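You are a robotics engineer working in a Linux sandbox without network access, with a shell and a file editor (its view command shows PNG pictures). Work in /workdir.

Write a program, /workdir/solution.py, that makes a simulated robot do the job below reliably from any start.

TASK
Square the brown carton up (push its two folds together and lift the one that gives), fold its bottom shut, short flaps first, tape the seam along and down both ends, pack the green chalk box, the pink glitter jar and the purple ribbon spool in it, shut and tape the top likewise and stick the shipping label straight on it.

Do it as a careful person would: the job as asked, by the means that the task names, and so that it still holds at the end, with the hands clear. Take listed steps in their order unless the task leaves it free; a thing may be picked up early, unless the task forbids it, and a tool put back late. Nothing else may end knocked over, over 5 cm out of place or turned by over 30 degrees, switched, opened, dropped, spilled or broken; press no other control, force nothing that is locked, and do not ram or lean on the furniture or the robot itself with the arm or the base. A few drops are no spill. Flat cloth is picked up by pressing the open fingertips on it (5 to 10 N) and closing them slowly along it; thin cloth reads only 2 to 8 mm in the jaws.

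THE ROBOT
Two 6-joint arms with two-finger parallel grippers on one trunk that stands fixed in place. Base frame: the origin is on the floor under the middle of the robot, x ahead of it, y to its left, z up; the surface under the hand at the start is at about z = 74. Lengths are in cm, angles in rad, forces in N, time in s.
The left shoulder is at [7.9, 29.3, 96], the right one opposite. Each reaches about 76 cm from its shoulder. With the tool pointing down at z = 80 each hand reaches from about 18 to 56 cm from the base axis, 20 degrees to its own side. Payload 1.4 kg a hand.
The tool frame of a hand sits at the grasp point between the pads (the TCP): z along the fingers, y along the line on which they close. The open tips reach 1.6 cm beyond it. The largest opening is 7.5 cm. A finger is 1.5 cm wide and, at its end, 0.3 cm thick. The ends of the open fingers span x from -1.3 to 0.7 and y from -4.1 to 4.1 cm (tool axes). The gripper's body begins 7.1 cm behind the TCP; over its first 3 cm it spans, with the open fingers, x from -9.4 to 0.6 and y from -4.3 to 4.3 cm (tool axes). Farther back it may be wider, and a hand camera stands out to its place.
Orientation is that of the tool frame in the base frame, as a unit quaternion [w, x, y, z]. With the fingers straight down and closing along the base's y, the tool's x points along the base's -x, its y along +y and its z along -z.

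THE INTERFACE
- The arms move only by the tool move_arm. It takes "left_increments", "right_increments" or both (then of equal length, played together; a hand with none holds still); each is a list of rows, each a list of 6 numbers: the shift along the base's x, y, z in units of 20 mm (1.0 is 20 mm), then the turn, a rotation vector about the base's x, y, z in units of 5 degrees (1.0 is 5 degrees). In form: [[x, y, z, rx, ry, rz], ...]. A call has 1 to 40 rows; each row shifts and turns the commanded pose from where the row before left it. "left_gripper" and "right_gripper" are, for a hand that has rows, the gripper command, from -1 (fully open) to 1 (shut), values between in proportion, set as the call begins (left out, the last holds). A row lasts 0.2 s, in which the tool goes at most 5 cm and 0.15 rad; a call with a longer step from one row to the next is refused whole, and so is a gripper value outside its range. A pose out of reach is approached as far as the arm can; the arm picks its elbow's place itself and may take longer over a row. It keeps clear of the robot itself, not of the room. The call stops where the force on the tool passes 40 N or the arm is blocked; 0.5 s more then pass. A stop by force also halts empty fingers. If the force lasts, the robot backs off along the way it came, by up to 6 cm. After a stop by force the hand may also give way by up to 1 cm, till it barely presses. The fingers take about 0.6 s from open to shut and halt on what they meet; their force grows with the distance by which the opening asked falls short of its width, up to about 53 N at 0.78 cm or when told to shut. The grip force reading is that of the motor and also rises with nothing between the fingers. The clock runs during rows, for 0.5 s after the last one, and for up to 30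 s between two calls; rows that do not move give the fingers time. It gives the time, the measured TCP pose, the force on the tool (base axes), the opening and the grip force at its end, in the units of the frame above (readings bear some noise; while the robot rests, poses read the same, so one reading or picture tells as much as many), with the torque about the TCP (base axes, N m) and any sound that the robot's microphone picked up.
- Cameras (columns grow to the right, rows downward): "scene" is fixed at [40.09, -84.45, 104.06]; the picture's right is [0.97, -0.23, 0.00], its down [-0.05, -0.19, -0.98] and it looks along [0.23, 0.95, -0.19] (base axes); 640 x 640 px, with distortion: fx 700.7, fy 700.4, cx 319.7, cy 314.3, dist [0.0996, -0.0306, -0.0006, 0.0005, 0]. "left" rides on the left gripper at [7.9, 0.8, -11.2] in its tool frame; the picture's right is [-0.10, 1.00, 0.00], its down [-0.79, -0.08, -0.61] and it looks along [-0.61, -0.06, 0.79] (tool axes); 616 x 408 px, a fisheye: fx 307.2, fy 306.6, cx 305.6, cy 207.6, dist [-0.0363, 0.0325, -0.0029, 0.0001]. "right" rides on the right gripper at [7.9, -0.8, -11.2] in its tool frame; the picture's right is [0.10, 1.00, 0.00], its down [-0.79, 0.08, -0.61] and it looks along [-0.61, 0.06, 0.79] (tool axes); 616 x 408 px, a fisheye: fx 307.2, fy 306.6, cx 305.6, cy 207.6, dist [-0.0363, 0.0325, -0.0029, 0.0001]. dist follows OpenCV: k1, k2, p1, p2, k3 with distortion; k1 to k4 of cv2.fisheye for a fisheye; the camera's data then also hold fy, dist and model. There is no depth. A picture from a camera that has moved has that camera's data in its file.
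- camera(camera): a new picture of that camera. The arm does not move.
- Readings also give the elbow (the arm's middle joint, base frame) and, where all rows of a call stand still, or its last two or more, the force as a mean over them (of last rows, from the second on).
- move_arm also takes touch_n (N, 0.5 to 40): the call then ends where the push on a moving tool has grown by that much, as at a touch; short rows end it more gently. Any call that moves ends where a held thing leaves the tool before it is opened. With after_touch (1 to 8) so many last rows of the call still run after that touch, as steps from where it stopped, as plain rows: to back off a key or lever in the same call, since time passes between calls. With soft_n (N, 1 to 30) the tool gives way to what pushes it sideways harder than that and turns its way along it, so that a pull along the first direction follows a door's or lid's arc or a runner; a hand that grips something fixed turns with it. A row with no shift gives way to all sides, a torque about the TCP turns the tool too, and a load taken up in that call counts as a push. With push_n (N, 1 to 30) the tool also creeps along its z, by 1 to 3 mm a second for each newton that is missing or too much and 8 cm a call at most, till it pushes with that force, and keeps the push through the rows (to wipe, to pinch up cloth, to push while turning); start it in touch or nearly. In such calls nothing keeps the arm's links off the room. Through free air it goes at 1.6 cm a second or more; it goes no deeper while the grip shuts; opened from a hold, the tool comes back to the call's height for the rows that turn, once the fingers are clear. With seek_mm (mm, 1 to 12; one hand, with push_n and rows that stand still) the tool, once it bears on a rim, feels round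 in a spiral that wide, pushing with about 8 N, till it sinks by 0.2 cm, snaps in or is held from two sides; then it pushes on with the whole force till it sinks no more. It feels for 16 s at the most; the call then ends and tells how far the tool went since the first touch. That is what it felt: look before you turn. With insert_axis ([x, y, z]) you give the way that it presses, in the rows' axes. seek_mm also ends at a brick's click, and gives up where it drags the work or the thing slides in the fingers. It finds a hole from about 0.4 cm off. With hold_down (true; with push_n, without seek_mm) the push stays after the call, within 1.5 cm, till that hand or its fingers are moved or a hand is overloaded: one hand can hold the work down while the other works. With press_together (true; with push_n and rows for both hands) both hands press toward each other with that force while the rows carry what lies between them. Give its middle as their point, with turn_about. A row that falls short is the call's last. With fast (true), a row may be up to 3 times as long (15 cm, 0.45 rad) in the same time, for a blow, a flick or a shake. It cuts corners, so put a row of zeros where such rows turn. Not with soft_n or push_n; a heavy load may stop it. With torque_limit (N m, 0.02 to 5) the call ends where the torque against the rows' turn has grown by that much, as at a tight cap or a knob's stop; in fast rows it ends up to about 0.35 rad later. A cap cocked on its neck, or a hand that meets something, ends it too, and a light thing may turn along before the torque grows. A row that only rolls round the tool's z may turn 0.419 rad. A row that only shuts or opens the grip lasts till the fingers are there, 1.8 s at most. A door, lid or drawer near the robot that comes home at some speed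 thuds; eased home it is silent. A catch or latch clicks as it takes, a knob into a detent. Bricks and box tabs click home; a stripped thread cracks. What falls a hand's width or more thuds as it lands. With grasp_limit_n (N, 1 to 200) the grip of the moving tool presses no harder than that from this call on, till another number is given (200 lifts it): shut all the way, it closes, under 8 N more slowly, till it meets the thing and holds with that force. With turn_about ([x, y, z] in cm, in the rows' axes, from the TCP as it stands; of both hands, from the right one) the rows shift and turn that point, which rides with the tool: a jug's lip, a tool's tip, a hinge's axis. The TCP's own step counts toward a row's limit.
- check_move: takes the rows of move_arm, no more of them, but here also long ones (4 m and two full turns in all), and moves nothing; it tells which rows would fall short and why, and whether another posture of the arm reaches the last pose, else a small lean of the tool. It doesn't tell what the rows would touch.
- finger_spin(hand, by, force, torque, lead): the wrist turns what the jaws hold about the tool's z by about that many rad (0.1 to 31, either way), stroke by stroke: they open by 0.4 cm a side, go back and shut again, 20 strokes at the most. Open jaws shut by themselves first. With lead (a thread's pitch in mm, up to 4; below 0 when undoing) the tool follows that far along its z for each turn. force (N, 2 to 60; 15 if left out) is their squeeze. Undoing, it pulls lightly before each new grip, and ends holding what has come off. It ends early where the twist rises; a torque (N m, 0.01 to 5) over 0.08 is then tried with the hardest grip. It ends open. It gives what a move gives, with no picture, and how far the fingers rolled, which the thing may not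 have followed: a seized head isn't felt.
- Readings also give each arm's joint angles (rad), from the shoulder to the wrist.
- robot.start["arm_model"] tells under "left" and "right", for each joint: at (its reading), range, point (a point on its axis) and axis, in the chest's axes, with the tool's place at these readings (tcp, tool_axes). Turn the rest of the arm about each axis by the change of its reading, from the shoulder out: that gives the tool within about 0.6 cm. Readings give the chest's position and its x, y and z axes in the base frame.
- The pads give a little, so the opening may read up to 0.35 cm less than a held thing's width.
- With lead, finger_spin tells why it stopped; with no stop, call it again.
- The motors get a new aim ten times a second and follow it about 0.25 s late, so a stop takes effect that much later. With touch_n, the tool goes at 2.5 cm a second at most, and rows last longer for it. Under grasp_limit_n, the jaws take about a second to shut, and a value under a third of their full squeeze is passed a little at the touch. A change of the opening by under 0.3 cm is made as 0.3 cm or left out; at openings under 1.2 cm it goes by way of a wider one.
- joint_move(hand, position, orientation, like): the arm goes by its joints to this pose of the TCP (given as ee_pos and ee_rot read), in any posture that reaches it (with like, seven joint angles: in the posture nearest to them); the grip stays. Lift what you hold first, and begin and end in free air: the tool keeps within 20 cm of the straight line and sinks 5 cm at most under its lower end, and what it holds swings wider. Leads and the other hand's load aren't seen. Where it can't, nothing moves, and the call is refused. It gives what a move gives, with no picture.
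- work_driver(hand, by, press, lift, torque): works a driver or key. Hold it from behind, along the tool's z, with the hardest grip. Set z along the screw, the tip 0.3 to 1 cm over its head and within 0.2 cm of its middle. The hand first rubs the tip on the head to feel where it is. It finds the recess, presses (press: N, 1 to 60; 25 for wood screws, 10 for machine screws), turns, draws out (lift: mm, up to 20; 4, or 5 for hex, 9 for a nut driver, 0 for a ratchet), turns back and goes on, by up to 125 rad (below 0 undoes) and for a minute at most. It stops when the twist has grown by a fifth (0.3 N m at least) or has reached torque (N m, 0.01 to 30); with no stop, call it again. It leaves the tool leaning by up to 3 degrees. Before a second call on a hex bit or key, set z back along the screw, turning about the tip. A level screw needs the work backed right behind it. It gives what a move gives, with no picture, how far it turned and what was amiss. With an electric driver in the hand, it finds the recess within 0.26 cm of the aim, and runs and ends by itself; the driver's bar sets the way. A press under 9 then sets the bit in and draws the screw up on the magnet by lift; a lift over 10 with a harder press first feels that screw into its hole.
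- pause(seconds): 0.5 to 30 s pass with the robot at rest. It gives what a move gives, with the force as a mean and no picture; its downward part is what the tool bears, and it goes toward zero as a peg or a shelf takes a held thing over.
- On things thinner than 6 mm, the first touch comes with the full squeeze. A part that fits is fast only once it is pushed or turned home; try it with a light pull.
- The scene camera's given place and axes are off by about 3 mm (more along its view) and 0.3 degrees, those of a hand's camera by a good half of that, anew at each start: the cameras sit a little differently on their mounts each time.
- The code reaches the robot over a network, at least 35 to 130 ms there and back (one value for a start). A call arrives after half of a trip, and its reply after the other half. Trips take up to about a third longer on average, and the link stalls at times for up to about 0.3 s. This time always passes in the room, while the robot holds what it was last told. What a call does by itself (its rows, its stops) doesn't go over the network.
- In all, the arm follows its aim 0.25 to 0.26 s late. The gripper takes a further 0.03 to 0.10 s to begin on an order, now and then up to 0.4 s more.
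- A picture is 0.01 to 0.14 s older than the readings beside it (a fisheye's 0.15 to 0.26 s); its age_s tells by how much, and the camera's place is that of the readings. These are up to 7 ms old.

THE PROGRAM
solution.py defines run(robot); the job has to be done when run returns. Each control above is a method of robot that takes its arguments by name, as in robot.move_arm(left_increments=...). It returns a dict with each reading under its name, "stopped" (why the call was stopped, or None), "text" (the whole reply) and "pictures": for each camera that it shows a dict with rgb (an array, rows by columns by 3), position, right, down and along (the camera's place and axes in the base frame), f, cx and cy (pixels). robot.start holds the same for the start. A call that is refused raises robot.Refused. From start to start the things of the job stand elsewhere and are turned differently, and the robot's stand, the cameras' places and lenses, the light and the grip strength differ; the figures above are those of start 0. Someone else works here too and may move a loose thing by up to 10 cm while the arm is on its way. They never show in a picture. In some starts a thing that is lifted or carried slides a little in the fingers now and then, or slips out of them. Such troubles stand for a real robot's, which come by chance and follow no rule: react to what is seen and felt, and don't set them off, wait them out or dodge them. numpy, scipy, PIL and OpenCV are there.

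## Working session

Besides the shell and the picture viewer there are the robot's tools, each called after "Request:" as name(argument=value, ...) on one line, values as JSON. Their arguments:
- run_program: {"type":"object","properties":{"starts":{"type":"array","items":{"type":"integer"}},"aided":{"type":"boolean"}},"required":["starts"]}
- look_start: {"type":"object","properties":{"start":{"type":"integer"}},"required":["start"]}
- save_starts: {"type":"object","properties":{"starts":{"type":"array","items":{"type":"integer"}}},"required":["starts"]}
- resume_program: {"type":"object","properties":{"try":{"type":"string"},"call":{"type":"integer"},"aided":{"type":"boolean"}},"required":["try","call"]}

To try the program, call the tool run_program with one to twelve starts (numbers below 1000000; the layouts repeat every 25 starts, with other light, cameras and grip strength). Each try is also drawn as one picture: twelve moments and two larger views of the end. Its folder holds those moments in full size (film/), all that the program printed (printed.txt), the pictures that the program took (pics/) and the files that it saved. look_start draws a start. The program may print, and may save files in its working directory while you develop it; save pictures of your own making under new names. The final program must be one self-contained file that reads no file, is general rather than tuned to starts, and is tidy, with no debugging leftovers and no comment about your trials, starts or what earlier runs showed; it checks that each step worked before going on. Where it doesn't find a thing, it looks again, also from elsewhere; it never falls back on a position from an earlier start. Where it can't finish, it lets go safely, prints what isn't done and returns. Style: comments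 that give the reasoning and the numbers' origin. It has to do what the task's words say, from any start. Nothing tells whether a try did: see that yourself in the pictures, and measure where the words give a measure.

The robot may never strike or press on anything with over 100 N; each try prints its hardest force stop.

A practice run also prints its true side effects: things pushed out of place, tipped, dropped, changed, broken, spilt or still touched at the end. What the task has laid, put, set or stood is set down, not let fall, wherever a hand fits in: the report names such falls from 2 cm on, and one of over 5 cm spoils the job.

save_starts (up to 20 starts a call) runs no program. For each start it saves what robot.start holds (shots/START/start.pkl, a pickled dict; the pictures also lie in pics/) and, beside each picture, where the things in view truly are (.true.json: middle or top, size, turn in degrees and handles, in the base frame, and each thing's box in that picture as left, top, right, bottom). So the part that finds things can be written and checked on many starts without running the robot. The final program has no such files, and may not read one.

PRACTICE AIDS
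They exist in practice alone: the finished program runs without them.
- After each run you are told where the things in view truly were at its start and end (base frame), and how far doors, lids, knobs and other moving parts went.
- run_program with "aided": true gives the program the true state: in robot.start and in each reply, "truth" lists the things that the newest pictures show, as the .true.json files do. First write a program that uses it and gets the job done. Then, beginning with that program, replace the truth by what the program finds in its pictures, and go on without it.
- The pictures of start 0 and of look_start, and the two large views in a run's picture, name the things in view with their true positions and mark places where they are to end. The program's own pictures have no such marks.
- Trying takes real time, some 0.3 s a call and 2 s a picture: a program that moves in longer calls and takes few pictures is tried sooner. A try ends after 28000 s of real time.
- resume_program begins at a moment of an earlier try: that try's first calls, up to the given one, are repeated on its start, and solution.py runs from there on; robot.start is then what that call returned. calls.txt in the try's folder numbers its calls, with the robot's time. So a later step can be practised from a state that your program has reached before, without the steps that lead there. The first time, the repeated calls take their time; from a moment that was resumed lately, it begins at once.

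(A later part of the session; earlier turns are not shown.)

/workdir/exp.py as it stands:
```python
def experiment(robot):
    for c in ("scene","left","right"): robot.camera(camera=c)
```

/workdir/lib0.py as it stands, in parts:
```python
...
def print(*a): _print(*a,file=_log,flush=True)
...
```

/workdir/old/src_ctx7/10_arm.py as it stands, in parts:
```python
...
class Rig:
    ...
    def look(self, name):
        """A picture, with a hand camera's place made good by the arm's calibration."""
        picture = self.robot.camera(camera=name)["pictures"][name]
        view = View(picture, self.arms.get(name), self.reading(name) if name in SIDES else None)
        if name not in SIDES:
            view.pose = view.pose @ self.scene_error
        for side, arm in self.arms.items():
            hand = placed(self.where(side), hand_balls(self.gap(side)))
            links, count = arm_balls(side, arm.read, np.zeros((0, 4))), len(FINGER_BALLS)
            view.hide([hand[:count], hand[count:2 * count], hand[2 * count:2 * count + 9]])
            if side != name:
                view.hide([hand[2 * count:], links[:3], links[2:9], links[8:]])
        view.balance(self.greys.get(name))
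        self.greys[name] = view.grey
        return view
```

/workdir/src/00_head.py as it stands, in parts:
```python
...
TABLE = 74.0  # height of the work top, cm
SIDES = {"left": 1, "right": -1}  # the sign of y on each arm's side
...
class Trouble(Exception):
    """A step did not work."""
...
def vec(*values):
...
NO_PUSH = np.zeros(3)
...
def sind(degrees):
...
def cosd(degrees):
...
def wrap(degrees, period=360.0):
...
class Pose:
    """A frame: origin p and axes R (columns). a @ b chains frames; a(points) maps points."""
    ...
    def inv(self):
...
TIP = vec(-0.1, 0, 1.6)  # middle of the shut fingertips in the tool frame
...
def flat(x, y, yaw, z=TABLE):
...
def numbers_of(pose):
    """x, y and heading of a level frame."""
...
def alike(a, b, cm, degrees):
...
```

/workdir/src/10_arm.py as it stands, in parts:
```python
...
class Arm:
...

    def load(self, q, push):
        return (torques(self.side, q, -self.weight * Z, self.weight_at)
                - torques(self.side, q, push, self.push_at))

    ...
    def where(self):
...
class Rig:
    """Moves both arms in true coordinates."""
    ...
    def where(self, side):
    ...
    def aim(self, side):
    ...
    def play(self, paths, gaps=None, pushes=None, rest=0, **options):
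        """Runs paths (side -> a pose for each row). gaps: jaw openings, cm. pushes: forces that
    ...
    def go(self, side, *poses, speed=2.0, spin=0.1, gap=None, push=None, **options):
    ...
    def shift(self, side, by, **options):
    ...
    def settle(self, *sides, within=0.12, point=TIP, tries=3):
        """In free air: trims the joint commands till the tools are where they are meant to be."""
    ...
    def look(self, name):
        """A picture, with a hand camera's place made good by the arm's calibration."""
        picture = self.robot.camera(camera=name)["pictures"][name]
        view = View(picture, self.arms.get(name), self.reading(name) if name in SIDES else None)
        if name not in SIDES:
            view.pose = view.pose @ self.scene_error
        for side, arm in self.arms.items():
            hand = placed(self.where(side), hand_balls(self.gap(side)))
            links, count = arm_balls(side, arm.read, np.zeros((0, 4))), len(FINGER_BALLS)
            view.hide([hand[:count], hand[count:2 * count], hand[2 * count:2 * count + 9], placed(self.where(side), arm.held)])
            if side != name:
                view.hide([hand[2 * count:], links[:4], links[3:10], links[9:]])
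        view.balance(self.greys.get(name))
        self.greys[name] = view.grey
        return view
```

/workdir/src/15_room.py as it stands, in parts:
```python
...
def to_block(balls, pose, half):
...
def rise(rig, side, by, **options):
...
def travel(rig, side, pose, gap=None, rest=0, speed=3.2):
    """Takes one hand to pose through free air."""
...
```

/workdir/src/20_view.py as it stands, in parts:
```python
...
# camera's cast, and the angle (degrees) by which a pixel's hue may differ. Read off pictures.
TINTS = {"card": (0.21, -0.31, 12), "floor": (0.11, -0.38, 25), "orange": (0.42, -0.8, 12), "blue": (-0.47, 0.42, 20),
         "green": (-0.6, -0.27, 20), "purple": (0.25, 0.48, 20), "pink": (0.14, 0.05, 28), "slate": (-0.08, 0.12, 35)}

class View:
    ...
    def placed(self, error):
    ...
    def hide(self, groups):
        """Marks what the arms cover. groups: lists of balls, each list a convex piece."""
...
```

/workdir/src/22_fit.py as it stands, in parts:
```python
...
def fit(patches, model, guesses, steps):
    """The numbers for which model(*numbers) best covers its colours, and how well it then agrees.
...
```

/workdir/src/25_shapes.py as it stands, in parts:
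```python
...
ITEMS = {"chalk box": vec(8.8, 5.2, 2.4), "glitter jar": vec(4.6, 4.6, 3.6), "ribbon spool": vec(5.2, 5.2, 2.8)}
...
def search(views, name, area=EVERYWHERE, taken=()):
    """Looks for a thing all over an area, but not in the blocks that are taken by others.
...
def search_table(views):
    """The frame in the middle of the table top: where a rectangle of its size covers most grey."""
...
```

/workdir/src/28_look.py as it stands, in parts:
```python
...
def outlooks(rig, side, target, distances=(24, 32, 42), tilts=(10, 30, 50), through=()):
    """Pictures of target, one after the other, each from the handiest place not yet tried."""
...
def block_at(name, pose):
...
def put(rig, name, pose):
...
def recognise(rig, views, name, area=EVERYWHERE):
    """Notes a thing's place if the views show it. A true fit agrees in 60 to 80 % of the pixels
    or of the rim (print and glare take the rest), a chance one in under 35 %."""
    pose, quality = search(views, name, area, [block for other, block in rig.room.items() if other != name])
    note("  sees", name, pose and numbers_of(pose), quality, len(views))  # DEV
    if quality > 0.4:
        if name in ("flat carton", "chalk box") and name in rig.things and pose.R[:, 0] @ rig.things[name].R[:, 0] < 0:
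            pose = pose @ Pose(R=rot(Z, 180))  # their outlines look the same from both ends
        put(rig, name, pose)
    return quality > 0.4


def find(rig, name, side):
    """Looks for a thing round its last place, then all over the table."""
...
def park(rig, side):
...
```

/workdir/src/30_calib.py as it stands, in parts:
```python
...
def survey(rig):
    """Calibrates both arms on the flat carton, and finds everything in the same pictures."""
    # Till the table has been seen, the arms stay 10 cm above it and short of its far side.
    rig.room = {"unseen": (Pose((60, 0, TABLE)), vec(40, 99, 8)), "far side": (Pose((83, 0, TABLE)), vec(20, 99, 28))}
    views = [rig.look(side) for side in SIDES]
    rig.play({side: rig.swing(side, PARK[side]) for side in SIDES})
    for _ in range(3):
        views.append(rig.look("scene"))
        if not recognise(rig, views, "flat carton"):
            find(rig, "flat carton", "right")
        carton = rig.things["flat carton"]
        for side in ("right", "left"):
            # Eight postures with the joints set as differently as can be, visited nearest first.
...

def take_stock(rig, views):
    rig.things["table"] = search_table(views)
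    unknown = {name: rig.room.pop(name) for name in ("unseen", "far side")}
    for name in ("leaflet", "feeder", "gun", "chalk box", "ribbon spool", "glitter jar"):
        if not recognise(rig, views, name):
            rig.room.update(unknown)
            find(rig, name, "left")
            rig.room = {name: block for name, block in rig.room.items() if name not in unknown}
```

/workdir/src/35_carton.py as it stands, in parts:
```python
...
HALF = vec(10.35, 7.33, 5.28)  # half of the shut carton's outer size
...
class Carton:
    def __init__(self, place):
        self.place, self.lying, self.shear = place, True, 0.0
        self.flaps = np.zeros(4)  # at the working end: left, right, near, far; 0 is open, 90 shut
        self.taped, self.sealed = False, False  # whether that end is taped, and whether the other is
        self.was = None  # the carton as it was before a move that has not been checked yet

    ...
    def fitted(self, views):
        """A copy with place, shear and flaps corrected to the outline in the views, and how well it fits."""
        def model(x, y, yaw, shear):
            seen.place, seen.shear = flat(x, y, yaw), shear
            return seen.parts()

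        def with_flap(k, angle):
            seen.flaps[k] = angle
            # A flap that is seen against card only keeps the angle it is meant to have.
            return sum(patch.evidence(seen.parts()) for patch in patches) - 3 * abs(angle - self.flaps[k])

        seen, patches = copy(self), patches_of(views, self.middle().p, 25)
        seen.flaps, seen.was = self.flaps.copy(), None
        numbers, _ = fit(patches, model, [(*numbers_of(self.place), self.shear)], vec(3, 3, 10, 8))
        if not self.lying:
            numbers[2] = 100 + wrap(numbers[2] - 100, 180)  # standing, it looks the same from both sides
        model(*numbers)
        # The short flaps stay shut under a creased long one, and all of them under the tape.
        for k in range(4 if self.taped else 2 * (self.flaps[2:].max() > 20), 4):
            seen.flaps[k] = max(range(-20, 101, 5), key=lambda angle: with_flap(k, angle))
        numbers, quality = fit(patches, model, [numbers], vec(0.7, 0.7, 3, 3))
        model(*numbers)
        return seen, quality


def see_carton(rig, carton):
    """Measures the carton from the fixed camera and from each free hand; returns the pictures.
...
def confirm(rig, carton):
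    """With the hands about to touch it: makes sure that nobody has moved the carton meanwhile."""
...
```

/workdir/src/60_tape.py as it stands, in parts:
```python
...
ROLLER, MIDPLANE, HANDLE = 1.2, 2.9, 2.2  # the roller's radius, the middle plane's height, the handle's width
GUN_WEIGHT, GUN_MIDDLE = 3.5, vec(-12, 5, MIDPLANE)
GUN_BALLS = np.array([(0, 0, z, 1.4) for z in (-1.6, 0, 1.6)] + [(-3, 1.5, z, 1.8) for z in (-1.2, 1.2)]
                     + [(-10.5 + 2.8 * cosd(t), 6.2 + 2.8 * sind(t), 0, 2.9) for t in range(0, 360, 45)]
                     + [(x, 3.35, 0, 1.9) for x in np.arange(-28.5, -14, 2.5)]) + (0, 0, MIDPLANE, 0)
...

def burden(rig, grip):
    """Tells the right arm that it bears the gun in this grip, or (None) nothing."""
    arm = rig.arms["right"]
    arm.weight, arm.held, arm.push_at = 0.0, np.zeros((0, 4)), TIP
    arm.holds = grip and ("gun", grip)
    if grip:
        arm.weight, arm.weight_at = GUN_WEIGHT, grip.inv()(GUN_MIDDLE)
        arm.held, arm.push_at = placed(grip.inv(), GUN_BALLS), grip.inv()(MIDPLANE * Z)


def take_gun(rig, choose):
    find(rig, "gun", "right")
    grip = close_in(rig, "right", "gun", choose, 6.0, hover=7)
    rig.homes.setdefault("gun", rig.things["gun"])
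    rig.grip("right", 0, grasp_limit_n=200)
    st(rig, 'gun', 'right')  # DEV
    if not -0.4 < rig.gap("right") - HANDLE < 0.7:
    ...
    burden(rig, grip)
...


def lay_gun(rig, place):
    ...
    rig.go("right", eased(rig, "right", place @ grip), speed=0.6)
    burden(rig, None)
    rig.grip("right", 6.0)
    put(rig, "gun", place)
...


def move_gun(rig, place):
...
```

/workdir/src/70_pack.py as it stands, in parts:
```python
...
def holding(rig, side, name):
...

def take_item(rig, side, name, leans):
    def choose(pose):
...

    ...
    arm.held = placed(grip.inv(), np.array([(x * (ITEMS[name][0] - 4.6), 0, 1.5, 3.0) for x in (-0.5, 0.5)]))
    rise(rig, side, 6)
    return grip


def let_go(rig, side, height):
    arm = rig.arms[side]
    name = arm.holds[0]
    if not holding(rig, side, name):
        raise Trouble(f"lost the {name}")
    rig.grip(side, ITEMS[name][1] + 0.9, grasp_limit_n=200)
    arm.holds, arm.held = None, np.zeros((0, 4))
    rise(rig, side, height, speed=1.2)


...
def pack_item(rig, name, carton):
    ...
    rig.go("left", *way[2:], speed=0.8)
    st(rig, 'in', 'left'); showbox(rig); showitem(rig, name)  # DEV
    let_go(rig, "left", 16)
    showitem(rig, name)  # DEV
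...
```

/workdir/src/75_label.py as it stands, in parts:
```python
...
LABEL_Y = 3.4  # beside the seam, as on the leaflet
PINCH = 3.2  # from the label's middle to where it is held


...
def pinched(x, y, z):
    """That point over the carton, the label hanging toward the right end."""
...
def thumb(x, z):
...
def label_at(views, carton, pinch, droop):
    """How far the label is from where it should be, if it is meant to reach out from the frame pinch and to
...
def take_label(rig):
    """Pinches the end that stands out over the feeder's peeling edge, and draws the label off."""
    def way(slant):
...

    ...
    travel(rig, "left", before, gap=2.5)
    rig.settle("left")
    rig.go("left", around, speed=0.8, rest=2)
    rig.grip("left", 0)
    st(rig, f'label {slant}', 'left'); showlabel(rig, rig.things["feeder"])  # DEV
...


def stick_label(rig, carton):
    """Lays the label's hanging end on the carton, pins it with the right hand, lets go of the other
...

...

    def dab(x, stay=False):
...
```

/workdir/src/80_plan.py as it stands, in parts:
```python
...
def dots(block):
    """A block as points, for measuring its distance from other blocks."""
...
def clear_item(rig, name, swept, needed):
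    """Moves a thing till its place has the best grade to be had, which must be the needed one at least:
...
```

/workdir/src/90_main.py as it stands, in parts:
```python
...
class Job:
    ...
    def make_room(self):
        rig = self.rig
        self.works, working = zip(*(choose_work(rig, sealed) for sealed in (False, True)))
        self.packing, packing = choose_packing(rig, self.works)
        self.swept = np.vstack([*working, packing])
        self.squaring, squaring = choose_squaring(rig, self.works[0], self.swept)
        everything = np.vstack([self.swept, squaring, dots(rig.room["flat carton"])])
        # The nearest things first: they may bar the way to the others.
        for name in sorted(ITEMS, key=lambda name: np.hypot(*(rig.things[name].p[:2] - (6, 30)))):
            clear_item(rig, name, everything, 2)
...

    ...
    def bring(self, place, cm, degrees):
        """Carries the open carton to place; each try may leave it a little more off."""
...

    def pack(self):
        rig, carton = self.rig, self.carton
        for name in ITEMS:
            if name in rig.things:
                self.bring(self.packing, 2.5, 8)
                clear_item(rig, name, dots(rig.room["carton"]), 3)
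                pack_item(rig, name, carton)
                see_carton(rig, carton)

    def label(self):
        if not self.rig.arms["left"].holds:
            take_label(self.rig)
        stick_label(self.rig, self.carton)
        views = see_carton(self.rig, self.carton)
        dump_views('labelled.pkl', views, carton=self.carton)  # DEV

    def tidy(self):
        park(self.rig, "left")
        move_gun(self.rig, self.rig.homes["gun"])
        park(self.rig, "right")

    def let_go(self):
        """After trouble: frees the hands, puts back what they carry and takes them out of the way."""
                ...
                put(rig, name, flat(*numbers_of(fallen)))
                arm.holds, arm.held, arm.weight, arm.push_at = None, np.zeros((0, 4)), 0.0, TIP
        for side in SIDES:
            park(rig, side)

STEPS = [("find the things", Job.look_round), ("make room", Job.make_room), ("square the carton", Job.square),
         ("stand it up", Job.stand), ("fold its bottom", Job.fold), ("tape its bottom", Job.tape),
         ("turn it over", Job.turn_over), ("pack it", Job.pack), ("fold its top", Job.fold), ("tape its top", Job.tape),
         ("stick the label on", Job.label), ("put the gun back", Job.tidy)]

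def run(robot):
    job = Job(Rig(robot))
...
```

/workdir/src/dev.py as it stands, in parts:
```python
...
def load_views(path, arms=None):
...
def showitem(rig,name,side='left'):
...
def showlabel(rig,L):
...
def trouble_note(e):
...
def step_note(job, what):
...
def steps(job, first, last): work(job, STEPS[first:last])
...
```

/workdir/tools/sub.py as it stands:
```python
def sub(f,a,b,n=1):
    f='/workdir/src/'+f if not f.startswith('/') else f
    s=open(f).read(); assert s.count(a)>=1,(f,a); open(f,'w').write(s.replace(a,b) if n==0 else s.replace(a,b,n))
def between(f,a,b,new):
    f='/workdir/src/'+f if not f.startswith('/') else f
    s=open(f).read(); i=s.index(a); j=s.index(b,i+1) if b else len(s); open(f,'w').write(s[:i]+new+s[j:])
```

View /workdir/view/a.png

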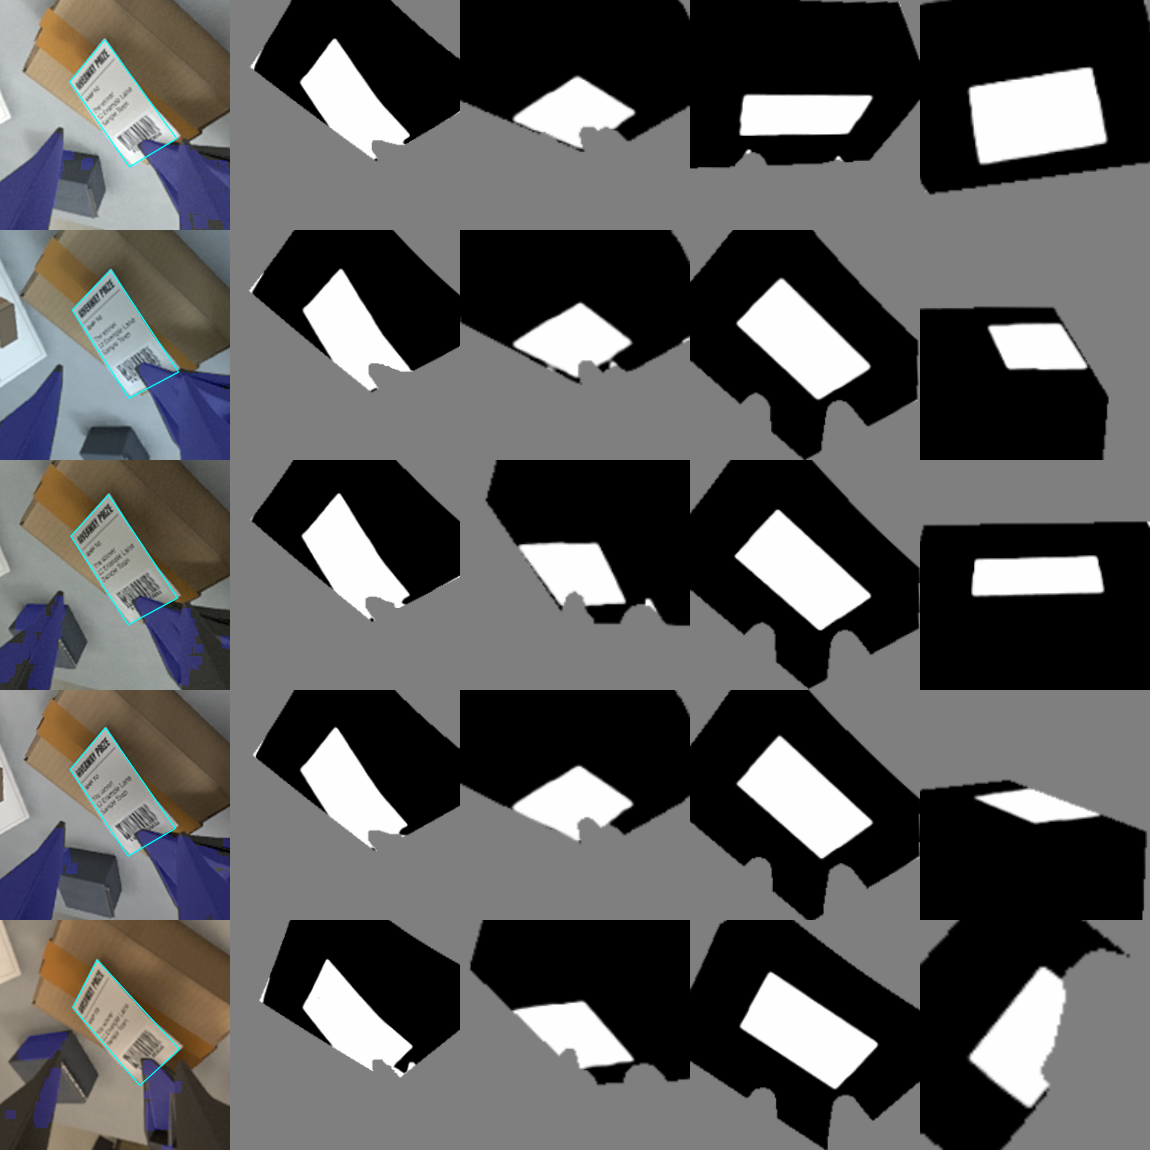

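```bash
cd /workdir; python3 - <<'E'
exec(open('/workdir/tools/sub.py').read())
between('75_label.py','def stick_label',None,'''def dab(rig, top, x):
    """Presses the label down with the right hand's fingertips: wiping would drag the carton along."""
    travel(rig, "right", top @ thumb(x, 3), gap=3.0)
    rig.go("right", top @ thumb(x, 0), speed=0.6)
    rig.play({"right": [top @ thumb(x, 0)] * 3}, pushes={"right": -6 * Z}, rest=2)


def end_dab(rig):
    rig.play({"right": [rig.aim("right")] * 2}, pushes={"right": NO_PUSH})
    rig.shift("right", 3 * Z, speed=0.7)


def lay_label(rig, carton):
    """Lays the label's hanging end on the carton, pins it with the right hand and lets go of the other end."""
    top, arm = carton.top(), rig.arms["left"]
    grip = arm.holds[1]

    def at(x, z):
        return top @ pinched(x, LABEL_Y - 0.3, z)

    travel(rig, "left", at(2.8, 7) @ grip)
    rig.settle("left")
    confirm(rig, carton)
    views = islice(outlooks(rig, "right", top(vec(-1, LABEL_Y, 4)), (26, 33), (20, 40), ["carton"]), 3)
    off = next(filter(None, (label_at([view], carton, at(2.8, 7), DROOP) for view in views)), None)
    showlabel(rig, top)  # DEV
    if not off:
        arm.empty()
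        raise Trouble("the label is not in the fingers")
    if not alike(off, Pose(), 0.8, 3):  # more than the measure's own error
        grip = off.inv() @ grip
        rig.go("left", at(2.8, 7) @ grip, speed=0.5)
    confirm(rig, carton)
    rig.go("left", at(2.8, 3.5) @ grip, at(3.1, 1.2) @ grip, speed=0.45, rest=2)
    showlabel(rig, top)  # DEV
    arm.empty()
    carton.labelled = True
    dab(rig, top, -3.5)
    rig.grip("left", 1.5)
    rig.go("left", at(8, 2) @ grip, speed=0.5)
    rig.go("left", at(11, 8) @ grip)
    end_dab(rig)
    park(rig, "left")


def press_label(rig, carton):
    for x in (0, 3.5):
        dab(rig, carton.top(), x)
        end_dab(rig)
    showlabel(rig, carton.top())  # DEV
    views = see_carton(rig, carton)
    off = label_at(views, carton, carton.top() @ pinched(PINCH, LABEL_Y, 0), 0)
    if not off:
        carton.labelled = False
        raise Trouble("the label is not on the carton")
    if not alike(off, Pose(), 3, 7):
        print("The label sticks, but not straight.")
''')
sub('75_label.py','''PINCH = 3.2  # from the label's middle to where it is held
''','''PINCH, DROOP = 3.2, 25  # from the label's middle to where it is held, and the degrees by which it then hangs down
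''')
sub('35_carton.py','''        self.was = None  #''','''        self.labelled = False
        self.was = None  #''')
sub('10_arm.py','''    def load(self, q, push):''','''    def empty(self):
        self.holds, self.held, self.weight, self.push_at = None, np.zeros((0, 4)), 0.0, TIP

    def load(self, q, push):''')
sub('10_arm.py','''            view.hide([hand[:count], hand[count:2 * count], hand[2 * count:2 * count + 9], placed(self.where(side), arm.held)])
''','''            view.hide([hand[:count], hand[count:2 * count], hand[2 * count:2 * count + 9]])
            view.hide([np.array([(6, 30 * SIDES[side], z, 5.5) for z in (90, 98)])])  # its turret
            if arm.holds and arm.holds[0] != "label":
                view.hide([placed(self.where(side), arm.held)])
''')
between('60_tape.py','def burden','def take_gun','''def burden(rig, grip):
    """Tells the right arm that it bears the gun in this grip."""
    arm = rig.arms["right"]
    arm.holds, arm.held = ("gun", grip), placed(grip.inv(), GUN_BALLS)
    arm.weight, arm.weight_at, arm.push_at = GUN_WEIGHT, grip.inv()(GUN_MIDDLE), grip.inv()(MIDPLANE * Z)


''')
sub('60_tape.py','''    burden(rig, None)
    rig.grip("right", 6.0)''','''    rig.arms["right"].empty()
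    rig.go("right", rig.aim("right"))  # the arm no longer bears its weight
    rig.grip("right", 6.0)''')
sub('70_pack.py','''    arm.holds, arm.held = None, np.zeros((0, 4))
''','''    arm.empty()
''')
sub('70_pack.py','''    rise(rig, side, 6)
    return grip
''','''    rise(rig, side, 6)
    check_hold(rig, side)
    return grip
''')
sub('70_pack.py','''    name = arm.holds[0]
    if not holding(rig, side, name):
        raise Trouble(f"lost the {name}")
    rig.grip(side, ITEMS[name][1] + 0.9,''','''    check_hold(rig, side)
    rig.grip(side, ITEMS[arm.holds[0]][1] + 0.9,''')
sub('70_pack.py','''def take_item(''','''def check_hold(rig, side):
    name = rig.arms[side].holds[0]
    if not holding(rig, side, name):
        raise Trouble(f"lost the {name}")


def take_item(''')
sub('70_pack.py','''    rig.settle("left")
    rig.go("left", *way[2:], speed=0.8)''','''    rig.settle("left")
    check_hold(rig, "left")
    rig.go("left", *way[2:], speed=0.8)''')
sub('70_pack.py','''    showitem(rig, name)  # DEV
    del rig.things[name]''','''    showitem(rig, name)  # DEV
    rig.things[name] = carton.place''')
sub('28_look.py','''    pose, quality = search(views, name, area, [block for other, block in rig.room.items() if other != name])
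''','''    pose, quality = search(views, name, area, [block for other, block in rig.room.items() if other not in (name, *UNKNOWN)])
''')
sub('28_look.py','''GAZE =''','''# Till the table has been seen, the arms stay 10 cm above it and short of its far side.
UNKNOWN = {"unseen": (Pose((60, 0, TABLE)), vec(40, 99, 8)), "far side": (Pose((83, 0, TABLE)), vec(20, 99, 28))}
GAZE =''')
sub('30_calib.py','''    # Till the table has been seen, the arms stay 10 cm above it and short of its far side.
    rig.room = {"unseen": (Pose((60, 0, TABLE)), vec(40, 99, 8)), "far side": (Pose((83, 0, TABLE)), vec(20, 99, 28))}
''','''    rig.room = dict(UNKNOWN)
''')
between('30_calib.py','def take_stock',None,'''def take_stock(rig, views):
    rig.things["table"] = search_table(views)
    for name in ("leaflet", "feeder", "gun", "chalk box", "ribbon spool", "glitter jar"):
        if not recognise(rig, views, name):
            find(rig, name, "left")
    for name in UNKNOWN:
        del rig.room[name]
''')
between('90_main.py','    def pack(self)','    def tidy','''    def pack(self):
        rig, carton = self.rig, self.carton
        for name in ITEMS:
            # A thing that has slipped from the fingers over the carton's opening is in it, too.
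            if name in rig.room and (np.abs(carton.place.inv()(rig.things[name].p))[:2] > HALF[:2] - 2).any():
                self.bring(self.packing, 2.5, 8)
                clear_item(rig, name, dots(rig.room["carton"]), 3)
                pack_item(rig, name, carton)
                see_carton(rig, carton)
            rig.room.pop(name, None)

    def label(self):
        rig, carton = self.rig, self.carton
        if not carton.labelled:
            if not rig.arms["left"].holds:
                take_label(rig)
            lay_label(rig, carton)
        press_label(rig, carton)

''')
sub('70_pack.py','''    showitem(rig, name)  # DEV
    rig.things[name] = carton.place''','''    showitem(rig, name)  # DEV''')
sub('90_main.py','''                arm.holds, arm.held, arm.weight, arm.push_at = None, np.zeros((0, 4)), 0.0, TIP
''','''                arm.empty()
''')
between('90_main.py','def run(robot)',None,'''def take_step(job, what, step):
    """Tries a step up to four times, letting go and looking at the carton anew after each failure."""
    troubles = Trouble, job.rig.robot.Refused
    for attempt in range(4):
        try:
            if attempt and job.carton:
                see_carton(job.rig, job.carton)
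            step(job)
            step_note(job, what)  # DEV
            return True
        except troubles as trouble:
            print(f"Could not {what}: {trouble}")
            trouble_note(trouble)  # DEV
        for _ in range(3):
            with suppress(*troubles):
                job.let_go()
                break
    return False


def work(job, steps):
    """Takes the steps till one fails; the last, which tidies up, in any case."""
    *steps, last = steps
    while steps and take_step(job, *steps[0]):
        del steps[0]
    if not take_step(job, *last):
        steps.append(last)
    print("Not done: " + ", ".join(what for what, _ in steps) if steps else "The carton is packed, taped and labelled.")


def run(robot):
    work(Job(Rig(robot)), STEPS)
''')
sub('90_main.py','''        park(self.rig, "left")
        move_gun(self.rig, self.rig.homes["gun"])
        park(self.rig, "right")''','''        park(self.rig, "left")
        if "gun" in self.rig.homes:
            move_gun(self.rig, self.rig.homes["gun"])
        park(self.rig, "right")''')
sub('20_view.py','''"floor": (0.11, -0.38, 25), ''','')
sub('20_view.py','''"purple": (0.25, 0.48, 20), "pink": (0.14, 0.05, 28), ''','')
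E
sed -n 58,76p src/dev.py | cut -c1-200; sed -n 119,135p src/dev.py | cut -c1-200; cat tools/exp_all.py; grep -n '"floor"\|"purple"\|"pink"\|burden\|stick_label' src/*.py tools/dry*.py
cat > /tmp/t.py <<'E'
exec(open('/workdir/tools/dev.py').read())
rng=np.random.default_rng(0)
for f in sorted(glob.glob('runs/093_start11[27]/see_*.pkl'))[::2]:
    views,m=load_views(f); c=m['carton']; out=[]
    for k in range(4):
        g=copy(c); a=rng.uniform(0,360); g.place=flat(*(numbers_of(c.place)+(10*cosd(a),10*sind(a),rng.uniform(-20,20))))
        s,q=g.fitted(views); out.append('%.1f/%.0f/%.2f'%(np.linalg.norm(s.place.p-c.place.p),wrap(numbers_of(s.place)[2]-numbers_of(c.place)[2],180),q))
    print(f[-14:],c.lying,c.flaps,out)
E
python3 /tmp/t.py
```

```text
        x = object.__new__(globals()[o[1]]); x.__dict__.update(_rich(o[2])); return x
    if isinstance(o, dict): return {k: _rich(v) for k, v in o.items()}
    if isinstance(o, (list, tuple)): return type(o)(_rich(v) for v in o)
    return o
def upgrade(job):
    if not hasattr(job.rig,'homes'): job.rig.homes={'gun':job.gun_home}
    for a in job.rig.arms.values(): a.sure=getattr(a,'sure',True)
    put(job.rig,'feeder',job.rig.things['feeder'])
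def restore(robot):
    n, o = pickle.loads(base64.b64decode(CKPT)); job, OFFSET[:], ever = _rich(o)
    upgrade(job); job.rig.sounds = ''; job.rig.robot = Counted(robot, n); job.rig.robot.ever = {**ever, **job.rig.robot.ever}
    return job
def true_flat(T):
    if 'back wall' not in T: return None
    t = T['back wall']; u = unit(vec(*t['centre'][:2], 0) - vec(*t['pivot'][:2], 0))
    return flat(*(vec(*t['pivot']) + 17 * u)[:2], heading(u))
def showflat(rig, tag=''):
    t = true_flat(rig.robot.ever)
    if t: note(f'  #{rig.robot.n} flat', numbers_of(rig.things['flat carton']), 'err', numbers_of((t + OFFSET).inv() @ rig.things['flat carton']), tag)
def showgun(rig,grip):
    t=rig.robot.truth.get('blue tape gun')
    if t: g=rig.where('right')@grip.inv(); note('    gun centre off',f1(g.inv()(vec(*t['centre'])+OFFSET)-(-14.15,5.05,2.9)),'yaw',t['yaw'],'tilt',t['tilt'])
def showlabel(rig,L):
    t=rig.robot.truth.get('shipping label')
    if t: note(f'  #{rig.robot.n}','label',f1(L.inv()(vec(*t['centre'])+OFFSET)),'yaw',wrap(t['yaw']+90-heading(L.R[:,0]),180),t['tilt'],t['foot_top_z'])
def trouble_note(e):
    note('TROUBLE', str(e)[:150], [f'{f.name}:{f.line[:40]}' for f in traceback.extract_tb(e.__traceback__)[2:] if f.name not in ('play','_play2','_send2','send','go')])
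def step_note(job, what):
    k = [w for w, _ in STEPS].index(what)
    if k == 0 and true_flat(job.rig.robot.ever):
        OFFSET[:] = job.rig.things['flat carton'].p - true_flat(job.rig.robot.ever).p; note('offset', OFFSET)
    checkpoint(str(k + 1), job); note('=====', k + 1, STEPS[k + 1][0] if k < 11 else 'END')
def steps(job, first, last): work(job, STEPS[first:last])
def run(robot):
    try: experiment(robot)
    except Exception as e: note('CRASH', repr(e)[:150]); trouble_note(e)
def experiment(robot):
    job=Job(Rig(Counted(robot))); steps(job,0,12)
src/60_tape.py:29:def burden(rig, grip):
src/60_tape.py:44:    burden(rig, grip)
src/60_tape.py:98:    burden(rig, grip(*numbers))
12/see_217.pkl True [0. 0. 0. 0.] ['0.0/0/0.95', '0.0/-0/0.97', '0.0/-0/0.96', '0.0/0/0.95']
12/see_255.pkl False [80. 90. -5.  5.] ['0.0/0/0.93', '0.1/0/0.93', '0.1/0/0.93', '0.0/0/0.92']
12/see_285.pkl False [80. 90. 40. 40.] ['0.1/-0/0.93', '0.1/0/0.94', '0.0/-0/0.94', '0.1/-0/0.92']
12/see_406.pkl True [0. 0. 0. 0.] ['0.0/0/0.94', '0.1/-0/0.96', '0.1/0/0.94', '0.0/0/0.94']
12/see_434.pkl False [0. 0. 0. 0.] ['0.0/-0/0.93', '0.0/0/0.92', '0.1/0/0.92', '0.1/-0/0.93']
12/see_524.pkl False [0. 0. 5. 0.] ['0.0/-0/0.89', '0.1/-0/0.89', '0.1/-0/0.90', '0.1/-0/0.90']
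12/see_563.pkl False [0. 0. 0. 0.] ['0.0/-0/0.95', '0.1/-0/0.94', '0.0/-0/0.94', '0.0/-0/0.95']
12/see_601.pkl False [90. 90.  0. 40.] ['0.0/-0/0.95', '0.0/-0/0.96', '0.0/-1/0.96', '0.0/-0/0.96']
12/see_684.pkl False [90. 90. 90. 90.] ['0.0/1/0.95', '0.0/1/0.95', '0.0/1/0.95', '0.2/0/0.94']
17/see_162.pkl True [0. 0. 0. 0.] ['0.1/0/0.96', '0.0/0/0.96', '0.1/-0/0.97', '0.1/-0/0.97']
17/see_200.pkl False [90. 90.  0.  0.] ['0.2/0/0.95', '0.0/-0/0.95', '0.2/-0/0.95', '2.2/41/0.85']
17/see_230.pkl False [90. 90. 40. 40.] ['0.2/1/0.94', '0.1/0/0.94', '2.0/47/0.83', '0.2/1/0.94']
17/see_337.pkl True [0. 0. 5. 0.] ['4.1/81/0.86', '0.1/1/0.96', '0.0/-0/0.95', '0.0/0/0.96']
17/see_365.pkl False [0. 0. 0. 0.] ['0.0/0/0.94', '0.0/0/0.94', '0.0/0/0.94', '0.1/1/0.94']
17/see_417.pkl False [0. 0. 0. 0.] ['0.0/-0/0.93', '0.1/-0/0.93', '0.0/-0/0.93', '0.0/-0/0.93']
17/see_476.pkl False [0. 0. 0. 0.] ['0.1/-0/0.94', '0.0/-0/0.95', '0.1/-0/0.94', '0.1/-0/0.95']
17/see_522.pkl False [0. 0. 0. 0.] ['0.1/-0/0.91', '0.0/-0/0.92', '0.0/-0/0.92', '0.1/-0/0.91']
17/see_556.pkl False [90. 90.  0.  0.] ['0.1/0/0.93', '0.1/0/0.94', '0.1/-0/0.92', '0.1/0/0.93']
17/see_586.pkl False [90. 90. 40. 40.] ['0.2/-0/0.93', '0.1/1/0.94', '0.1/-1/0.93', '0.1/1/0.94']
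17/see_700.pkl False [90. 90. 90. 90.] ['0.1/-0/0.83', '0.2/-0/0.82', '0.0/1/0.84', '0.1/0/0.85']
```

```bash
cd /workdir; python3 - <<'E'
exec(open('/workdir/tools/sub.py').read())
sub('35_carton.py','''        numbers, _ = fit(patches, model, [(*numbers_of(self.place), self.shear)], vec(3, 3, 10, 8))
''','''        x, y, yaw = numbers_of(self.place)
        numbers, _ = fit(patches, model, [(x, y, yaw, self.shear)], vec(3, 3, 10, 8))
        if not alike(flat(*numbers[:3]), self.place, 3, 15):  # on a long way the fit may lose its heading
            numbers, _ = fit(patches, model, [(*numbers[:2], yaw + turn, self.shear) for turn in range(-60, 61, 30)], vec(3, 3, 10, 8))
''')
sub('90_main.py','''        park(self.rig, "left")
        if "gun" in self.rig.homes:
            move_gun(self.rig, self.rig.homes["gun"])
        park(self.rig, "right")''','''        rig = self.rig
        park(rig, "left")
        if "gun" in rig.homes:
            home = dots(block_at("gun", rig.homes["gun"]))
            if any(to_block(home, *block) < 0 for name, block in rig.room.items() if "carton" in name):
                raise Trouble("the carton is in the gun's place")
            move_gun(rig, rig.homes["gun"])
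        park(rig, "right")''')
sub('dev.py','''    put(job.rig,'feeder',job.rig.things['feeder'])
''','''    put(job.rig,'feeder',job.rig.things['feeder'])
    if job.carton: job.carton.labelled=getattr(job.carton,'labelled',False)
''')
E
sed -i 's/093_start11\[27\]/093_start117/' /tmp/t.py; sed -i 's/range(4)/range(6)/' /tmp/t.py; python3 /tmp/t.py; cp tools/exp_all.py exp.py; ./build.py; LAST=12 timeout 500 python3 tools/dryrun.py 093_start120:1 2>&1 | tail -12 | cut -c1-200
```

```text
17/see_162.pkl True [0. 0. 0. 0.] ['0.1/-0/0.97', '0.2/0/0.97', '0.0/-0/0.97', '0.1/-0/0.97', '0.1/0/0.97', '0.0/-0/0.97']
17/see_200.pkl False [90. 90.  0.  0.] ['0.1/0/0.95', '0.1/0/0.95', '0.1/0/0.95', '0.2/0/0.95', '0.2/-0/0.95', '0.1/-0/0.95']
17/see_230.pkl False [90. 90. 40. 40.] ['0.2/-0/0.94', '0.1/1/0.94', '0.2/1/0.94', '0.2/-0/0.94', '0.2/1/0.94', '0.0/-0/0.94']
17/see_337.pkl True [0. 0. 5. 0.] ['0.1/0/0.95', '0.0/0/0.96', '0.0/0/0.95', '0.0/1/0.95', '0.1/0/0.95', '0.1/0/0.96']
17/see_365.pkl False [0. 0. 0. 0.] ['0.0/0/0.94', '0.1/0/0.94', '0.1/0/0.95', '0.0/0/0.94', '0.0/0/0.94', '0.1/-0/0.94']
17/see_417.pkl False [0. 0. 0. 0.] ['0.1/0/0.93', '0.0/-0/0.93', '0.1/0/0.93', '0.1/-0/0.93', '0.0/-0/0.93', '0.0/0/0.93']
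17/see_476.pkl False [0. 0. 0. 0.] ['0.0/-0/0.95', '0.0/-0/0.95', '0.0/-0/0.96', '0.0/-0/0.95', '0.0/-0/0.96', '0.0/-0/0.96']
17/see_522.pkl False [0. 0. 0. 0.] ['0.0/0/0.91', '0.0/-0/0.92', '0.1/-0/0.91', '0.0/-0/0.92', '0.0/-0/0.91', '0.0/-1/0.91']
17/see_556.pkl False [90. 90.  0.  0.] ['0.1/-0/0.94', '0.0/0/0.93', '0.1/0/0.92', '0.1/0/0.93', '0.2/0/0.94', '0.1/0/0.93']
17/see_586.pkl False [90. 90. 40. 40.] ['0.1/1/0.94', '0.1/-0/0.93', '0.2/-0/0.94', '0.1/0/0.94', '0.1/1/0.94', '0.1/0/0.94']
17/see_700.pkl False [90. 90. 90. 90.] ['0.1/-0/0.82', '0.1/0/0.84', '0.1/-0/0.82', '0.1/1/0.85', '0.1/0/0.83', '0.0/0/0.85']
  File "/workdir/src/90_main.py", line 114, in label
    lay_label(rig, carton)
    ~~~~~~~~~^^^^^^^^^^^^^
  File "/workdir/src/75_label.py", line 84, in lay_label
    off = next(filter(None, (label_at([view], carton, at(2.8, 7), DROOP) for view in views)), None)
  File "/workdir/src/75_label.py", line 84, in <genexpr>
    off = next(filter(None, (label_at([view], carton, at(2.8, 7), DROOP) for view in views)), None)
                             ~~~~~~~~^^^^^^^^^^^^^^^^^^^^^^^^^^^^^^^^^^^
  File "/workdir/src/75_label.py", line 31, in label_at
    outline = cv2.convexHull(view.project(carton.middle()(cuboid(0.4 - HALF, HALF - 0.4))).astype(np.int32))
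                             ^^^^^^^^^^^^
AttributeError: 'NoneType' object has no attribute 'project'
```

```bash
cd /workdir; grep -n "check_tape" tools/dryrun.py | head -3; sed -i 's/^\(.*\)check_tape *=/label_at=lambda *a: Pose()\n\1check_tape=/' tools/dryrun.py; LAST=12 timeout 500 python3 tools/dryrun.py 093_start120:1 2>&1 | tail -4 | cut -c1-200
```

```text
11:def check_tape(*a): pass
  File "/workdir/src/75_label.py", line 31, in label_at
    outline = cv2.convexHull(view.project(carton.middle()(cuboid(0.4 - HALF, HALF - 0.4))).astype(np.int32))
                             ^^^^^^^^^^^^
AttributeError: 'NoneType' object has no attribute 'project'
```

Request:
run_program(starts=[114,115,118,119,120,121,123,124,100,101,105,106], aided=true)

```text
start 114: the program ran to its end; ended at 1400 s after 739 calls; force stops 1, the hardest at 40 N; side effects: none; picture: runs/095_start114/film.png
truly, at the start (base frame, cm): brown carton middle [41.2, -15.8, 74.2], turned -72.0 degrees; green chalk box middle [34.2, 16.4, 75.2], turned -81.0 degrees; brown carton inside top [37.0, -17.1, 81.3], turned -72.0 degrees; pink glitter jar middle [35.8, 3.2, 75.8], turned 148.0 degrees; purple ribbon spool middle [43.5, 8.4, 75.4], turned 171.0 degrees; shipping label middle [58.5, 9.5, 81.5], turned -84.0 degrees; brown carton left bottom flap middle [32.5, -15.5, 74.8], turned to 0.0 degrees (shut 90.0, open 0.0); brown carton front bottom flap middle [33.0, -18.4, 74.2], turned to 0.0 degrees (shut 90.0, open 0.0); brown carton left wall middle [40.3, -12.9, 74.8], turned to 2.0 degrees (shut 90.0, open 0.0); brown carton back bottom flap middle [37.3, -31.7, 75.1], turned to 0.0 degrees (shut 90.0, open 0.0); brown carton left top flap middle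 [48.1, -10.4, 74.8], turned to 0.0 degrees (shut 90.0, open 0.0); brown carton back wall middle [45.5, -29.1, 75.1], turned to 178.0 degrees (shut 90.0, open 0.0); brown carton right bottom flap middle [38.6, -34.5, 74.4], turned to -0.0 degrees (shut 90.0, open 0.0); brown carton front top flap middle [49.4, -13.1, 74.2], turned to 0.0 degrees (shut 90.0, open 0.0); brown carton right wall middle [46.5, -32.0, 74.4], turned to 2.0 degrees (shut 90.0, open 0.0); label feeder middle [61.8, 9.8, 77.7], turned -84.0 degrees
truly, at the end (base frame, cm): brown carton middle [53.7, -15.6, 79.2], turned -47.0 degrees; shipping label middle [46.3, -22.6, 84.5], turned -141.0 degrees; blue tape gun middle [47.1, -58.6, 76.9], turned 23.0 degrees; brown carton back wall middle [43.3, -25.5, 79.2], turned to 91.1 degrees (shut 90.0, open 0.0); brown carton back top flap middle [45.9, -23.1, 84.3], turned to 90.1 degrees (shut 90.0, open 0.0); brown carton right top flap middle [53.0, -25.4, 83.9], turned to 89.9 degrees (shut 90.0, open 0.0); brown carton right wall middle [55.4, -28.0, 79.2], turned to 88.9 degrees (shut 90.0, open 0.0); brown carton left top flap middle [44.1, -15.6, 83.9], turned to 89.9 degrees (shut 90.0, open 0.0); brown carton front top flap middle [51.1, -18.0, 84.3], turned to 90.2 degrees (shut 90.0, open 0.0)
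truly, parts that move: brown carton left bottom flap turns from 90 (shut) to 0 (open) degrees: 0 at the start, 0 to 146.5 on the way, 89.7 at the end; brown carton front bottom flap turns from 90 (shut) to 0 (open) degrees: 0 at the start, -1.7 to 90.3 on the way, 90 at the end; brown carton left wall turns from 90 (shut) to 0 (open) degrees: 2 at the start, 2 to 135 on the way, 88.9 at the end; brown carton back bottom flap turns from 90 (shut) to 0 (open) degrees: 0 at the start, -16.2 to 90.3 on the way, 90 at the end; brown carton left top flap turns from 90 (shut) to 0 (open) degrees: 0 at the start, 0 to 147.6 on the way, 89.9 at the end; brown carton back wall turns from 90 (shut) to 0 (open) degrees: 178 at the start, 45 to 178 on the way, 91.1 at the end; brown carton right bottom flap turns from 90 (shut) to 0 (open) degrees: -0 at the start, -0 to 142.5 on the way, 89.7 at the end; brown carton front top flap turns from 90 (shut) to 0 (open) degrees: 0 at the start, 0 to 90.4 on the way, 90.2 at the end
Could not pack it: the chalk box is out of reach
Could not pack it: stopped in row 6 (left hand): the force on the tool passed its limit at 40 N (the readings are from after the stop); the commanded pose is now the measured one
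The carton is packed, taped and labelled.

start 115: the program ran to its end; ended at 1338 s after 664 calls; force stops 0; side effects: none; picture: runs/095_start115/film.png
truly, at the start (base frame, cm): brown carton middle [53.8, -19.3, 74.2], turned -120.0 degrees; green chalk box middle [34.3, -4.4, 75.2], turned -125.0 degrees; brown carton inside top [50.0, -17.0, 81.3], turned -120.0 degrees; pink glitter jar middle [34.6, 11.4, 75.8], turned -30.0 degrees; purple ribbon spool middle [43.0, 6.7, 75.4], turned -120.0 degrees; shipping label middle [55.5, 11.5, 81.5], turned -123.0 degrees; brown carton back bottom flap middle [39.3, -27.0, 75.1], turned to 0.0 degrees (shut 90.0, open 0.0); brown carton right bottom flap middle [38.1, -29.8, 74.4], turned to -0.0 degrees (shut 90.0, open 0.0); brown carton front bottom flap middle [46.4, -14.9, 74.2], turned to 0.0 degrees (shut 90.0, open 0.0); brown carton left bottom flap middle [48.2, -12.5, 74.8], turned to 0.0 degrees (shut 90.0, open 0.0); brown carton back wall middle [46.7, -31.3, 75.1], turned to 178.0 degrees (shut 90.0, open 0.0); brown carton left wall middle [55.3, -16.7, 74.8], turned to 2.0 degrees (shut 90.0, open 0.0); brown carton back top flap middle [54.2, -35.7, 75.1], turned to 0.0 degrees (shut 90.0, open 0.0); brown carton front top flap middle [61.3, -23.7, 74.2], turned to 0.0 degrees (shut 90.0, open 0.0); brown carton left top flap middle [62.4, -20.9, 74.8], turned to 0.0 degrees (shut 90.0, open 0.0); label feeder middle [58.2, 9.7, 77.7], turned -123.0 degrees
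truly, at the end (base frame, cm): brown carton middle [52.7, -15.2, 79.2], turned -43.0 degrees; shipping label middle [45.6, -22.7, 84.5], turned -133.0 degrees; blue tape gun middle [45.1, -60.9, 76.9], turned 24.0 degrees; brown carton back wall middle [43.1, -25.8, 79.2], turned to 90.9 degrees (shut 90.0, open 0.0); brown carton back top flap middle [45.5, -23.2, 84.3], turned to 90.1 degrees (shut 90.0, open 0.0); brown carton right top flap middle [52.7, -25.0, 83.9], turned to 89.9 degrees (shut 90.0, open 0.0); brown carton left top flap middle [43.1, -16.0, 83.9], turned to 89.9 degrees (shut 90.0, open 0.0); brown carton right wall middle [55.4, -27.5, 79.2], turned to 89.1 degrees (shut 90.0, open 0.0); brown carton front top flap middle [50.3, -17.8, 84.3], turned to 90.2 degrees (shut 90.0, open 0.0); brown carton left wall middle [40.4, -13.6, 79.2], turned to 89.1 degrees (shut 90.0, open 0.0)
truly, parts that move: brown carton back bottom flap turns from 90 (shut) to 0 (open) degrees: 0 at the start, -16.5 to 90.3 on the way, 90 at the end; brown carton right bottom flap turns from 90 (shut) to 0 (open) degrees: -0 at the start, -0 to 142.4 on the way, 89.7 at the end; brown carton front bottom flap turns from 90 (shut) to 0 (open) degrees: 0 at the start, -1.5 to 90.3 on the way, 90 at the end; brown carton left bottom flap turns from 90 (shut) to 0 (open) degrees: 0 at the start, 0 to 148.7 on the way, 89.7 at the end; brown carton back wall turns from 90 (shut) to 0 (open) degrees: 178 at the start, 45.1 to 178 on the way, 90.9 at the end; brown carton left wall turns from 90 (shut) to 0 (open) degrees: 2 at the start, 2 to 134.9 on the way, 89.1 at the end; brown carton back top flap turns from 90 (shut) to 0 (open) degrees: 0 at the start, -3 to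 90.3 on the way, 90.1 at the end; brown carton front top flap turns from 90 (shut) to 0 (open) degrees: 0 at the start, -0.3 to 90.3 on the way, 90.2 at the end
The carton is packed, taped and labelled.

start 118: the program ran to its end; ended at 1608 s after 702 calls; force stops 0; side effects: none; picture: runs/095_start118/film.png
truly, at the start (base frame, cm): brown carton middle [50.0, -14.8, 74.2], turned -56.0 degrees; green chalk box middle [47.0, 19.1, 75.2], turned -120.0 degrees; brown carton inside top [46.3, -17.2, 81.3], turned -56.0 degrees; pink glitter jar middle [34.8, -3.1, 75.8], turned 104.0 degrees; purple ribbon spool middle [47.0, 3.3, 75.4], turned -156.0 degrees; shipping label middle [58.4, 5.6, 81.5], turned -64.0 degrees; brown carton left bottom flap middle [41.5, -16.8, 74.8], turned to 0.0 degrees (shut 90.0, open 0.0); brown carton front bottom flap middle [42.9, -19.6, 74.2], turned to 0.0 degrees (shut 90.0, open 0.0); brown carton left wall middle [48.4, -12.3, 74.8], turned to 2.0 degrees (shut 90.0, open 0.0); brown carton back bottom flap middle [50.7, -31.2, 75.1], turned to 0.0 degrees (shut 90.0, open 0.0); brown carton right bottom flap middle [52.7, -33.5, 74.4], turned to -0.0 degrees (shut 90.0, open 0.0); brown carton back wall middle [57.8, -26.4, 75.1], turned to 178.0 degrees (shut 90.0, open 0.0); brown carton left top flap middle [55.2, -7.7, 74.8], turned to 0.0 degrees (shut 90.0, open 0.0); brown carton front top flap middle [57.2, -9.9, 74.2], turned to 0.0 degrees (shut 90.0, open 0.0); brown carton right wall middle [59.5, -28.9, 74.4], turned to 2.0 degrees (shut 90.0, open 0.0); brown carton back top flap middle [65.0, -21.6, 75.1], turned to 0.0 degrees (shut 90.0, open 0.0)
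truly, at the end (base frame, cm): brown carton middle [53.3, -9.2, 79.2], turned -41.0 degrees; shipping label middle [46.3, -17.1, 84.5], turned -132.0 degrees; blue tape gun middle [56.7, -61.9, 76.9], turned 21.0 degrees; brown carton back wall middle [44.3, -20.5, 79.2], turned to 92.8 degrees (shut 90.0, open 0.0); brown carton back top flap middle [46.7, -17.8, 84.3], turned to 90.1 degrees (shut 90.0, open 0.0)
truly, parts that move: brown carton left bottom flap turns from 90 (shut) to 0 (open) degrees: 0 at the start, 0 to 148.8 on the way, 89.7 at the end; brown carton front bottom flap turns from 90 (shut) to 0 (open) degrees: 0 at the start, -1.7 to 90.4 on the way, 90 at the end; brown carton left wall turns from 90 (shut) to 0 (open) degrees: 2 at the start, 2 to 135 on the way, 87.2 at the end; brown carton back bottom flap turns from 90 (shut) to 0 (open) degrees: 0 at the start, -15.9 to 90.3 on the way, 90 at the end; brown carton right bottom flap turns from 90 (shut) to 0 (open) degrees: -0 at the start, -0.2 to 147.9 on the way, 89.7 at the end; brown carton back wall turns from 90 (shut) to 0 (open) degrees: 178 at the start, 45 to 178 on the way, 92.8 at the end; brown carton left top flap turns from 90 (shut) to 0 (open) degrees: 0 at the start, 0 to 147.1 on the way, 89.9 at the end; brown carton front top flap turns from 90 (shut) to 0 (open) degrees: 0 at the start, 0 to 90.3 on the way, 90.2 at the end
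The carton is packed, taped and labelled.

start 119: the program did not end by itself; ended at 73 s after 39 calls; force stops 0; side effects: none; picture: runs/095_start119/film.png
truly, at the start (base frame, cm): brown carton middle [36.7, -6.5, 74.2], turned -87.0 degrees; green chalk box middle [42.1, 11.0, 75.2], turned -14.0 degrees; brown carton inside top [32.3, -6.7, 81.3], turned -87.0 degrees; pink glitter jar middle [35.6, 20.8, 75.8], turned -18.0 degrees; purple ribbon spool middle [32.4, 32.1, 75.4], turned 57.0 degrees; shipping label middle [55.8, 14.0, 81.5], turned -104.0 degrees; brown carton left bottom flap middle [28.4, -3.9, 74.8], turned to 0.0 degrees (shut 90.0, open 0.0); brown carton front bottom flap middle [28.1, -6.9, 74.2], turned to 0.0 degrees (shut 90.0, open 0.0); brown carton left wall middle [36.6, -3.5, 74.8], turned to 2.0 degrees (shut 90.0, open 0.0); brown carton back bottom flap middle [28.7, -20.9, 75.1], turned to 0.0 degrees (shut 90.0, open 0.0); brown carton back wall middle [37.4, -20.5, 75.1], turned to 178.0 degrees (shut 90.0, open 0.0); brown carton left top flap middle [44.8, -3.2, 74.8], turned to 0.0 degrees (shut 90.0, open 0.0); brown carton right bottom flap middle [29.3, -23.9, 74.4], turned to -0.0 degrees (shut 90.0, open 0.0); label feeder middle [59.0, 13.2, 77.7], turned -104.0 degrees; brown carton front top flap middle [45.4, -6.1, 74.2], turned to 0.0 degrees (shut 90.0, open 0.0); brown carton right wall middle [37.5, -23.5, 74.4], turned to 2.0 degrees (shut 90.0, open 0.0)
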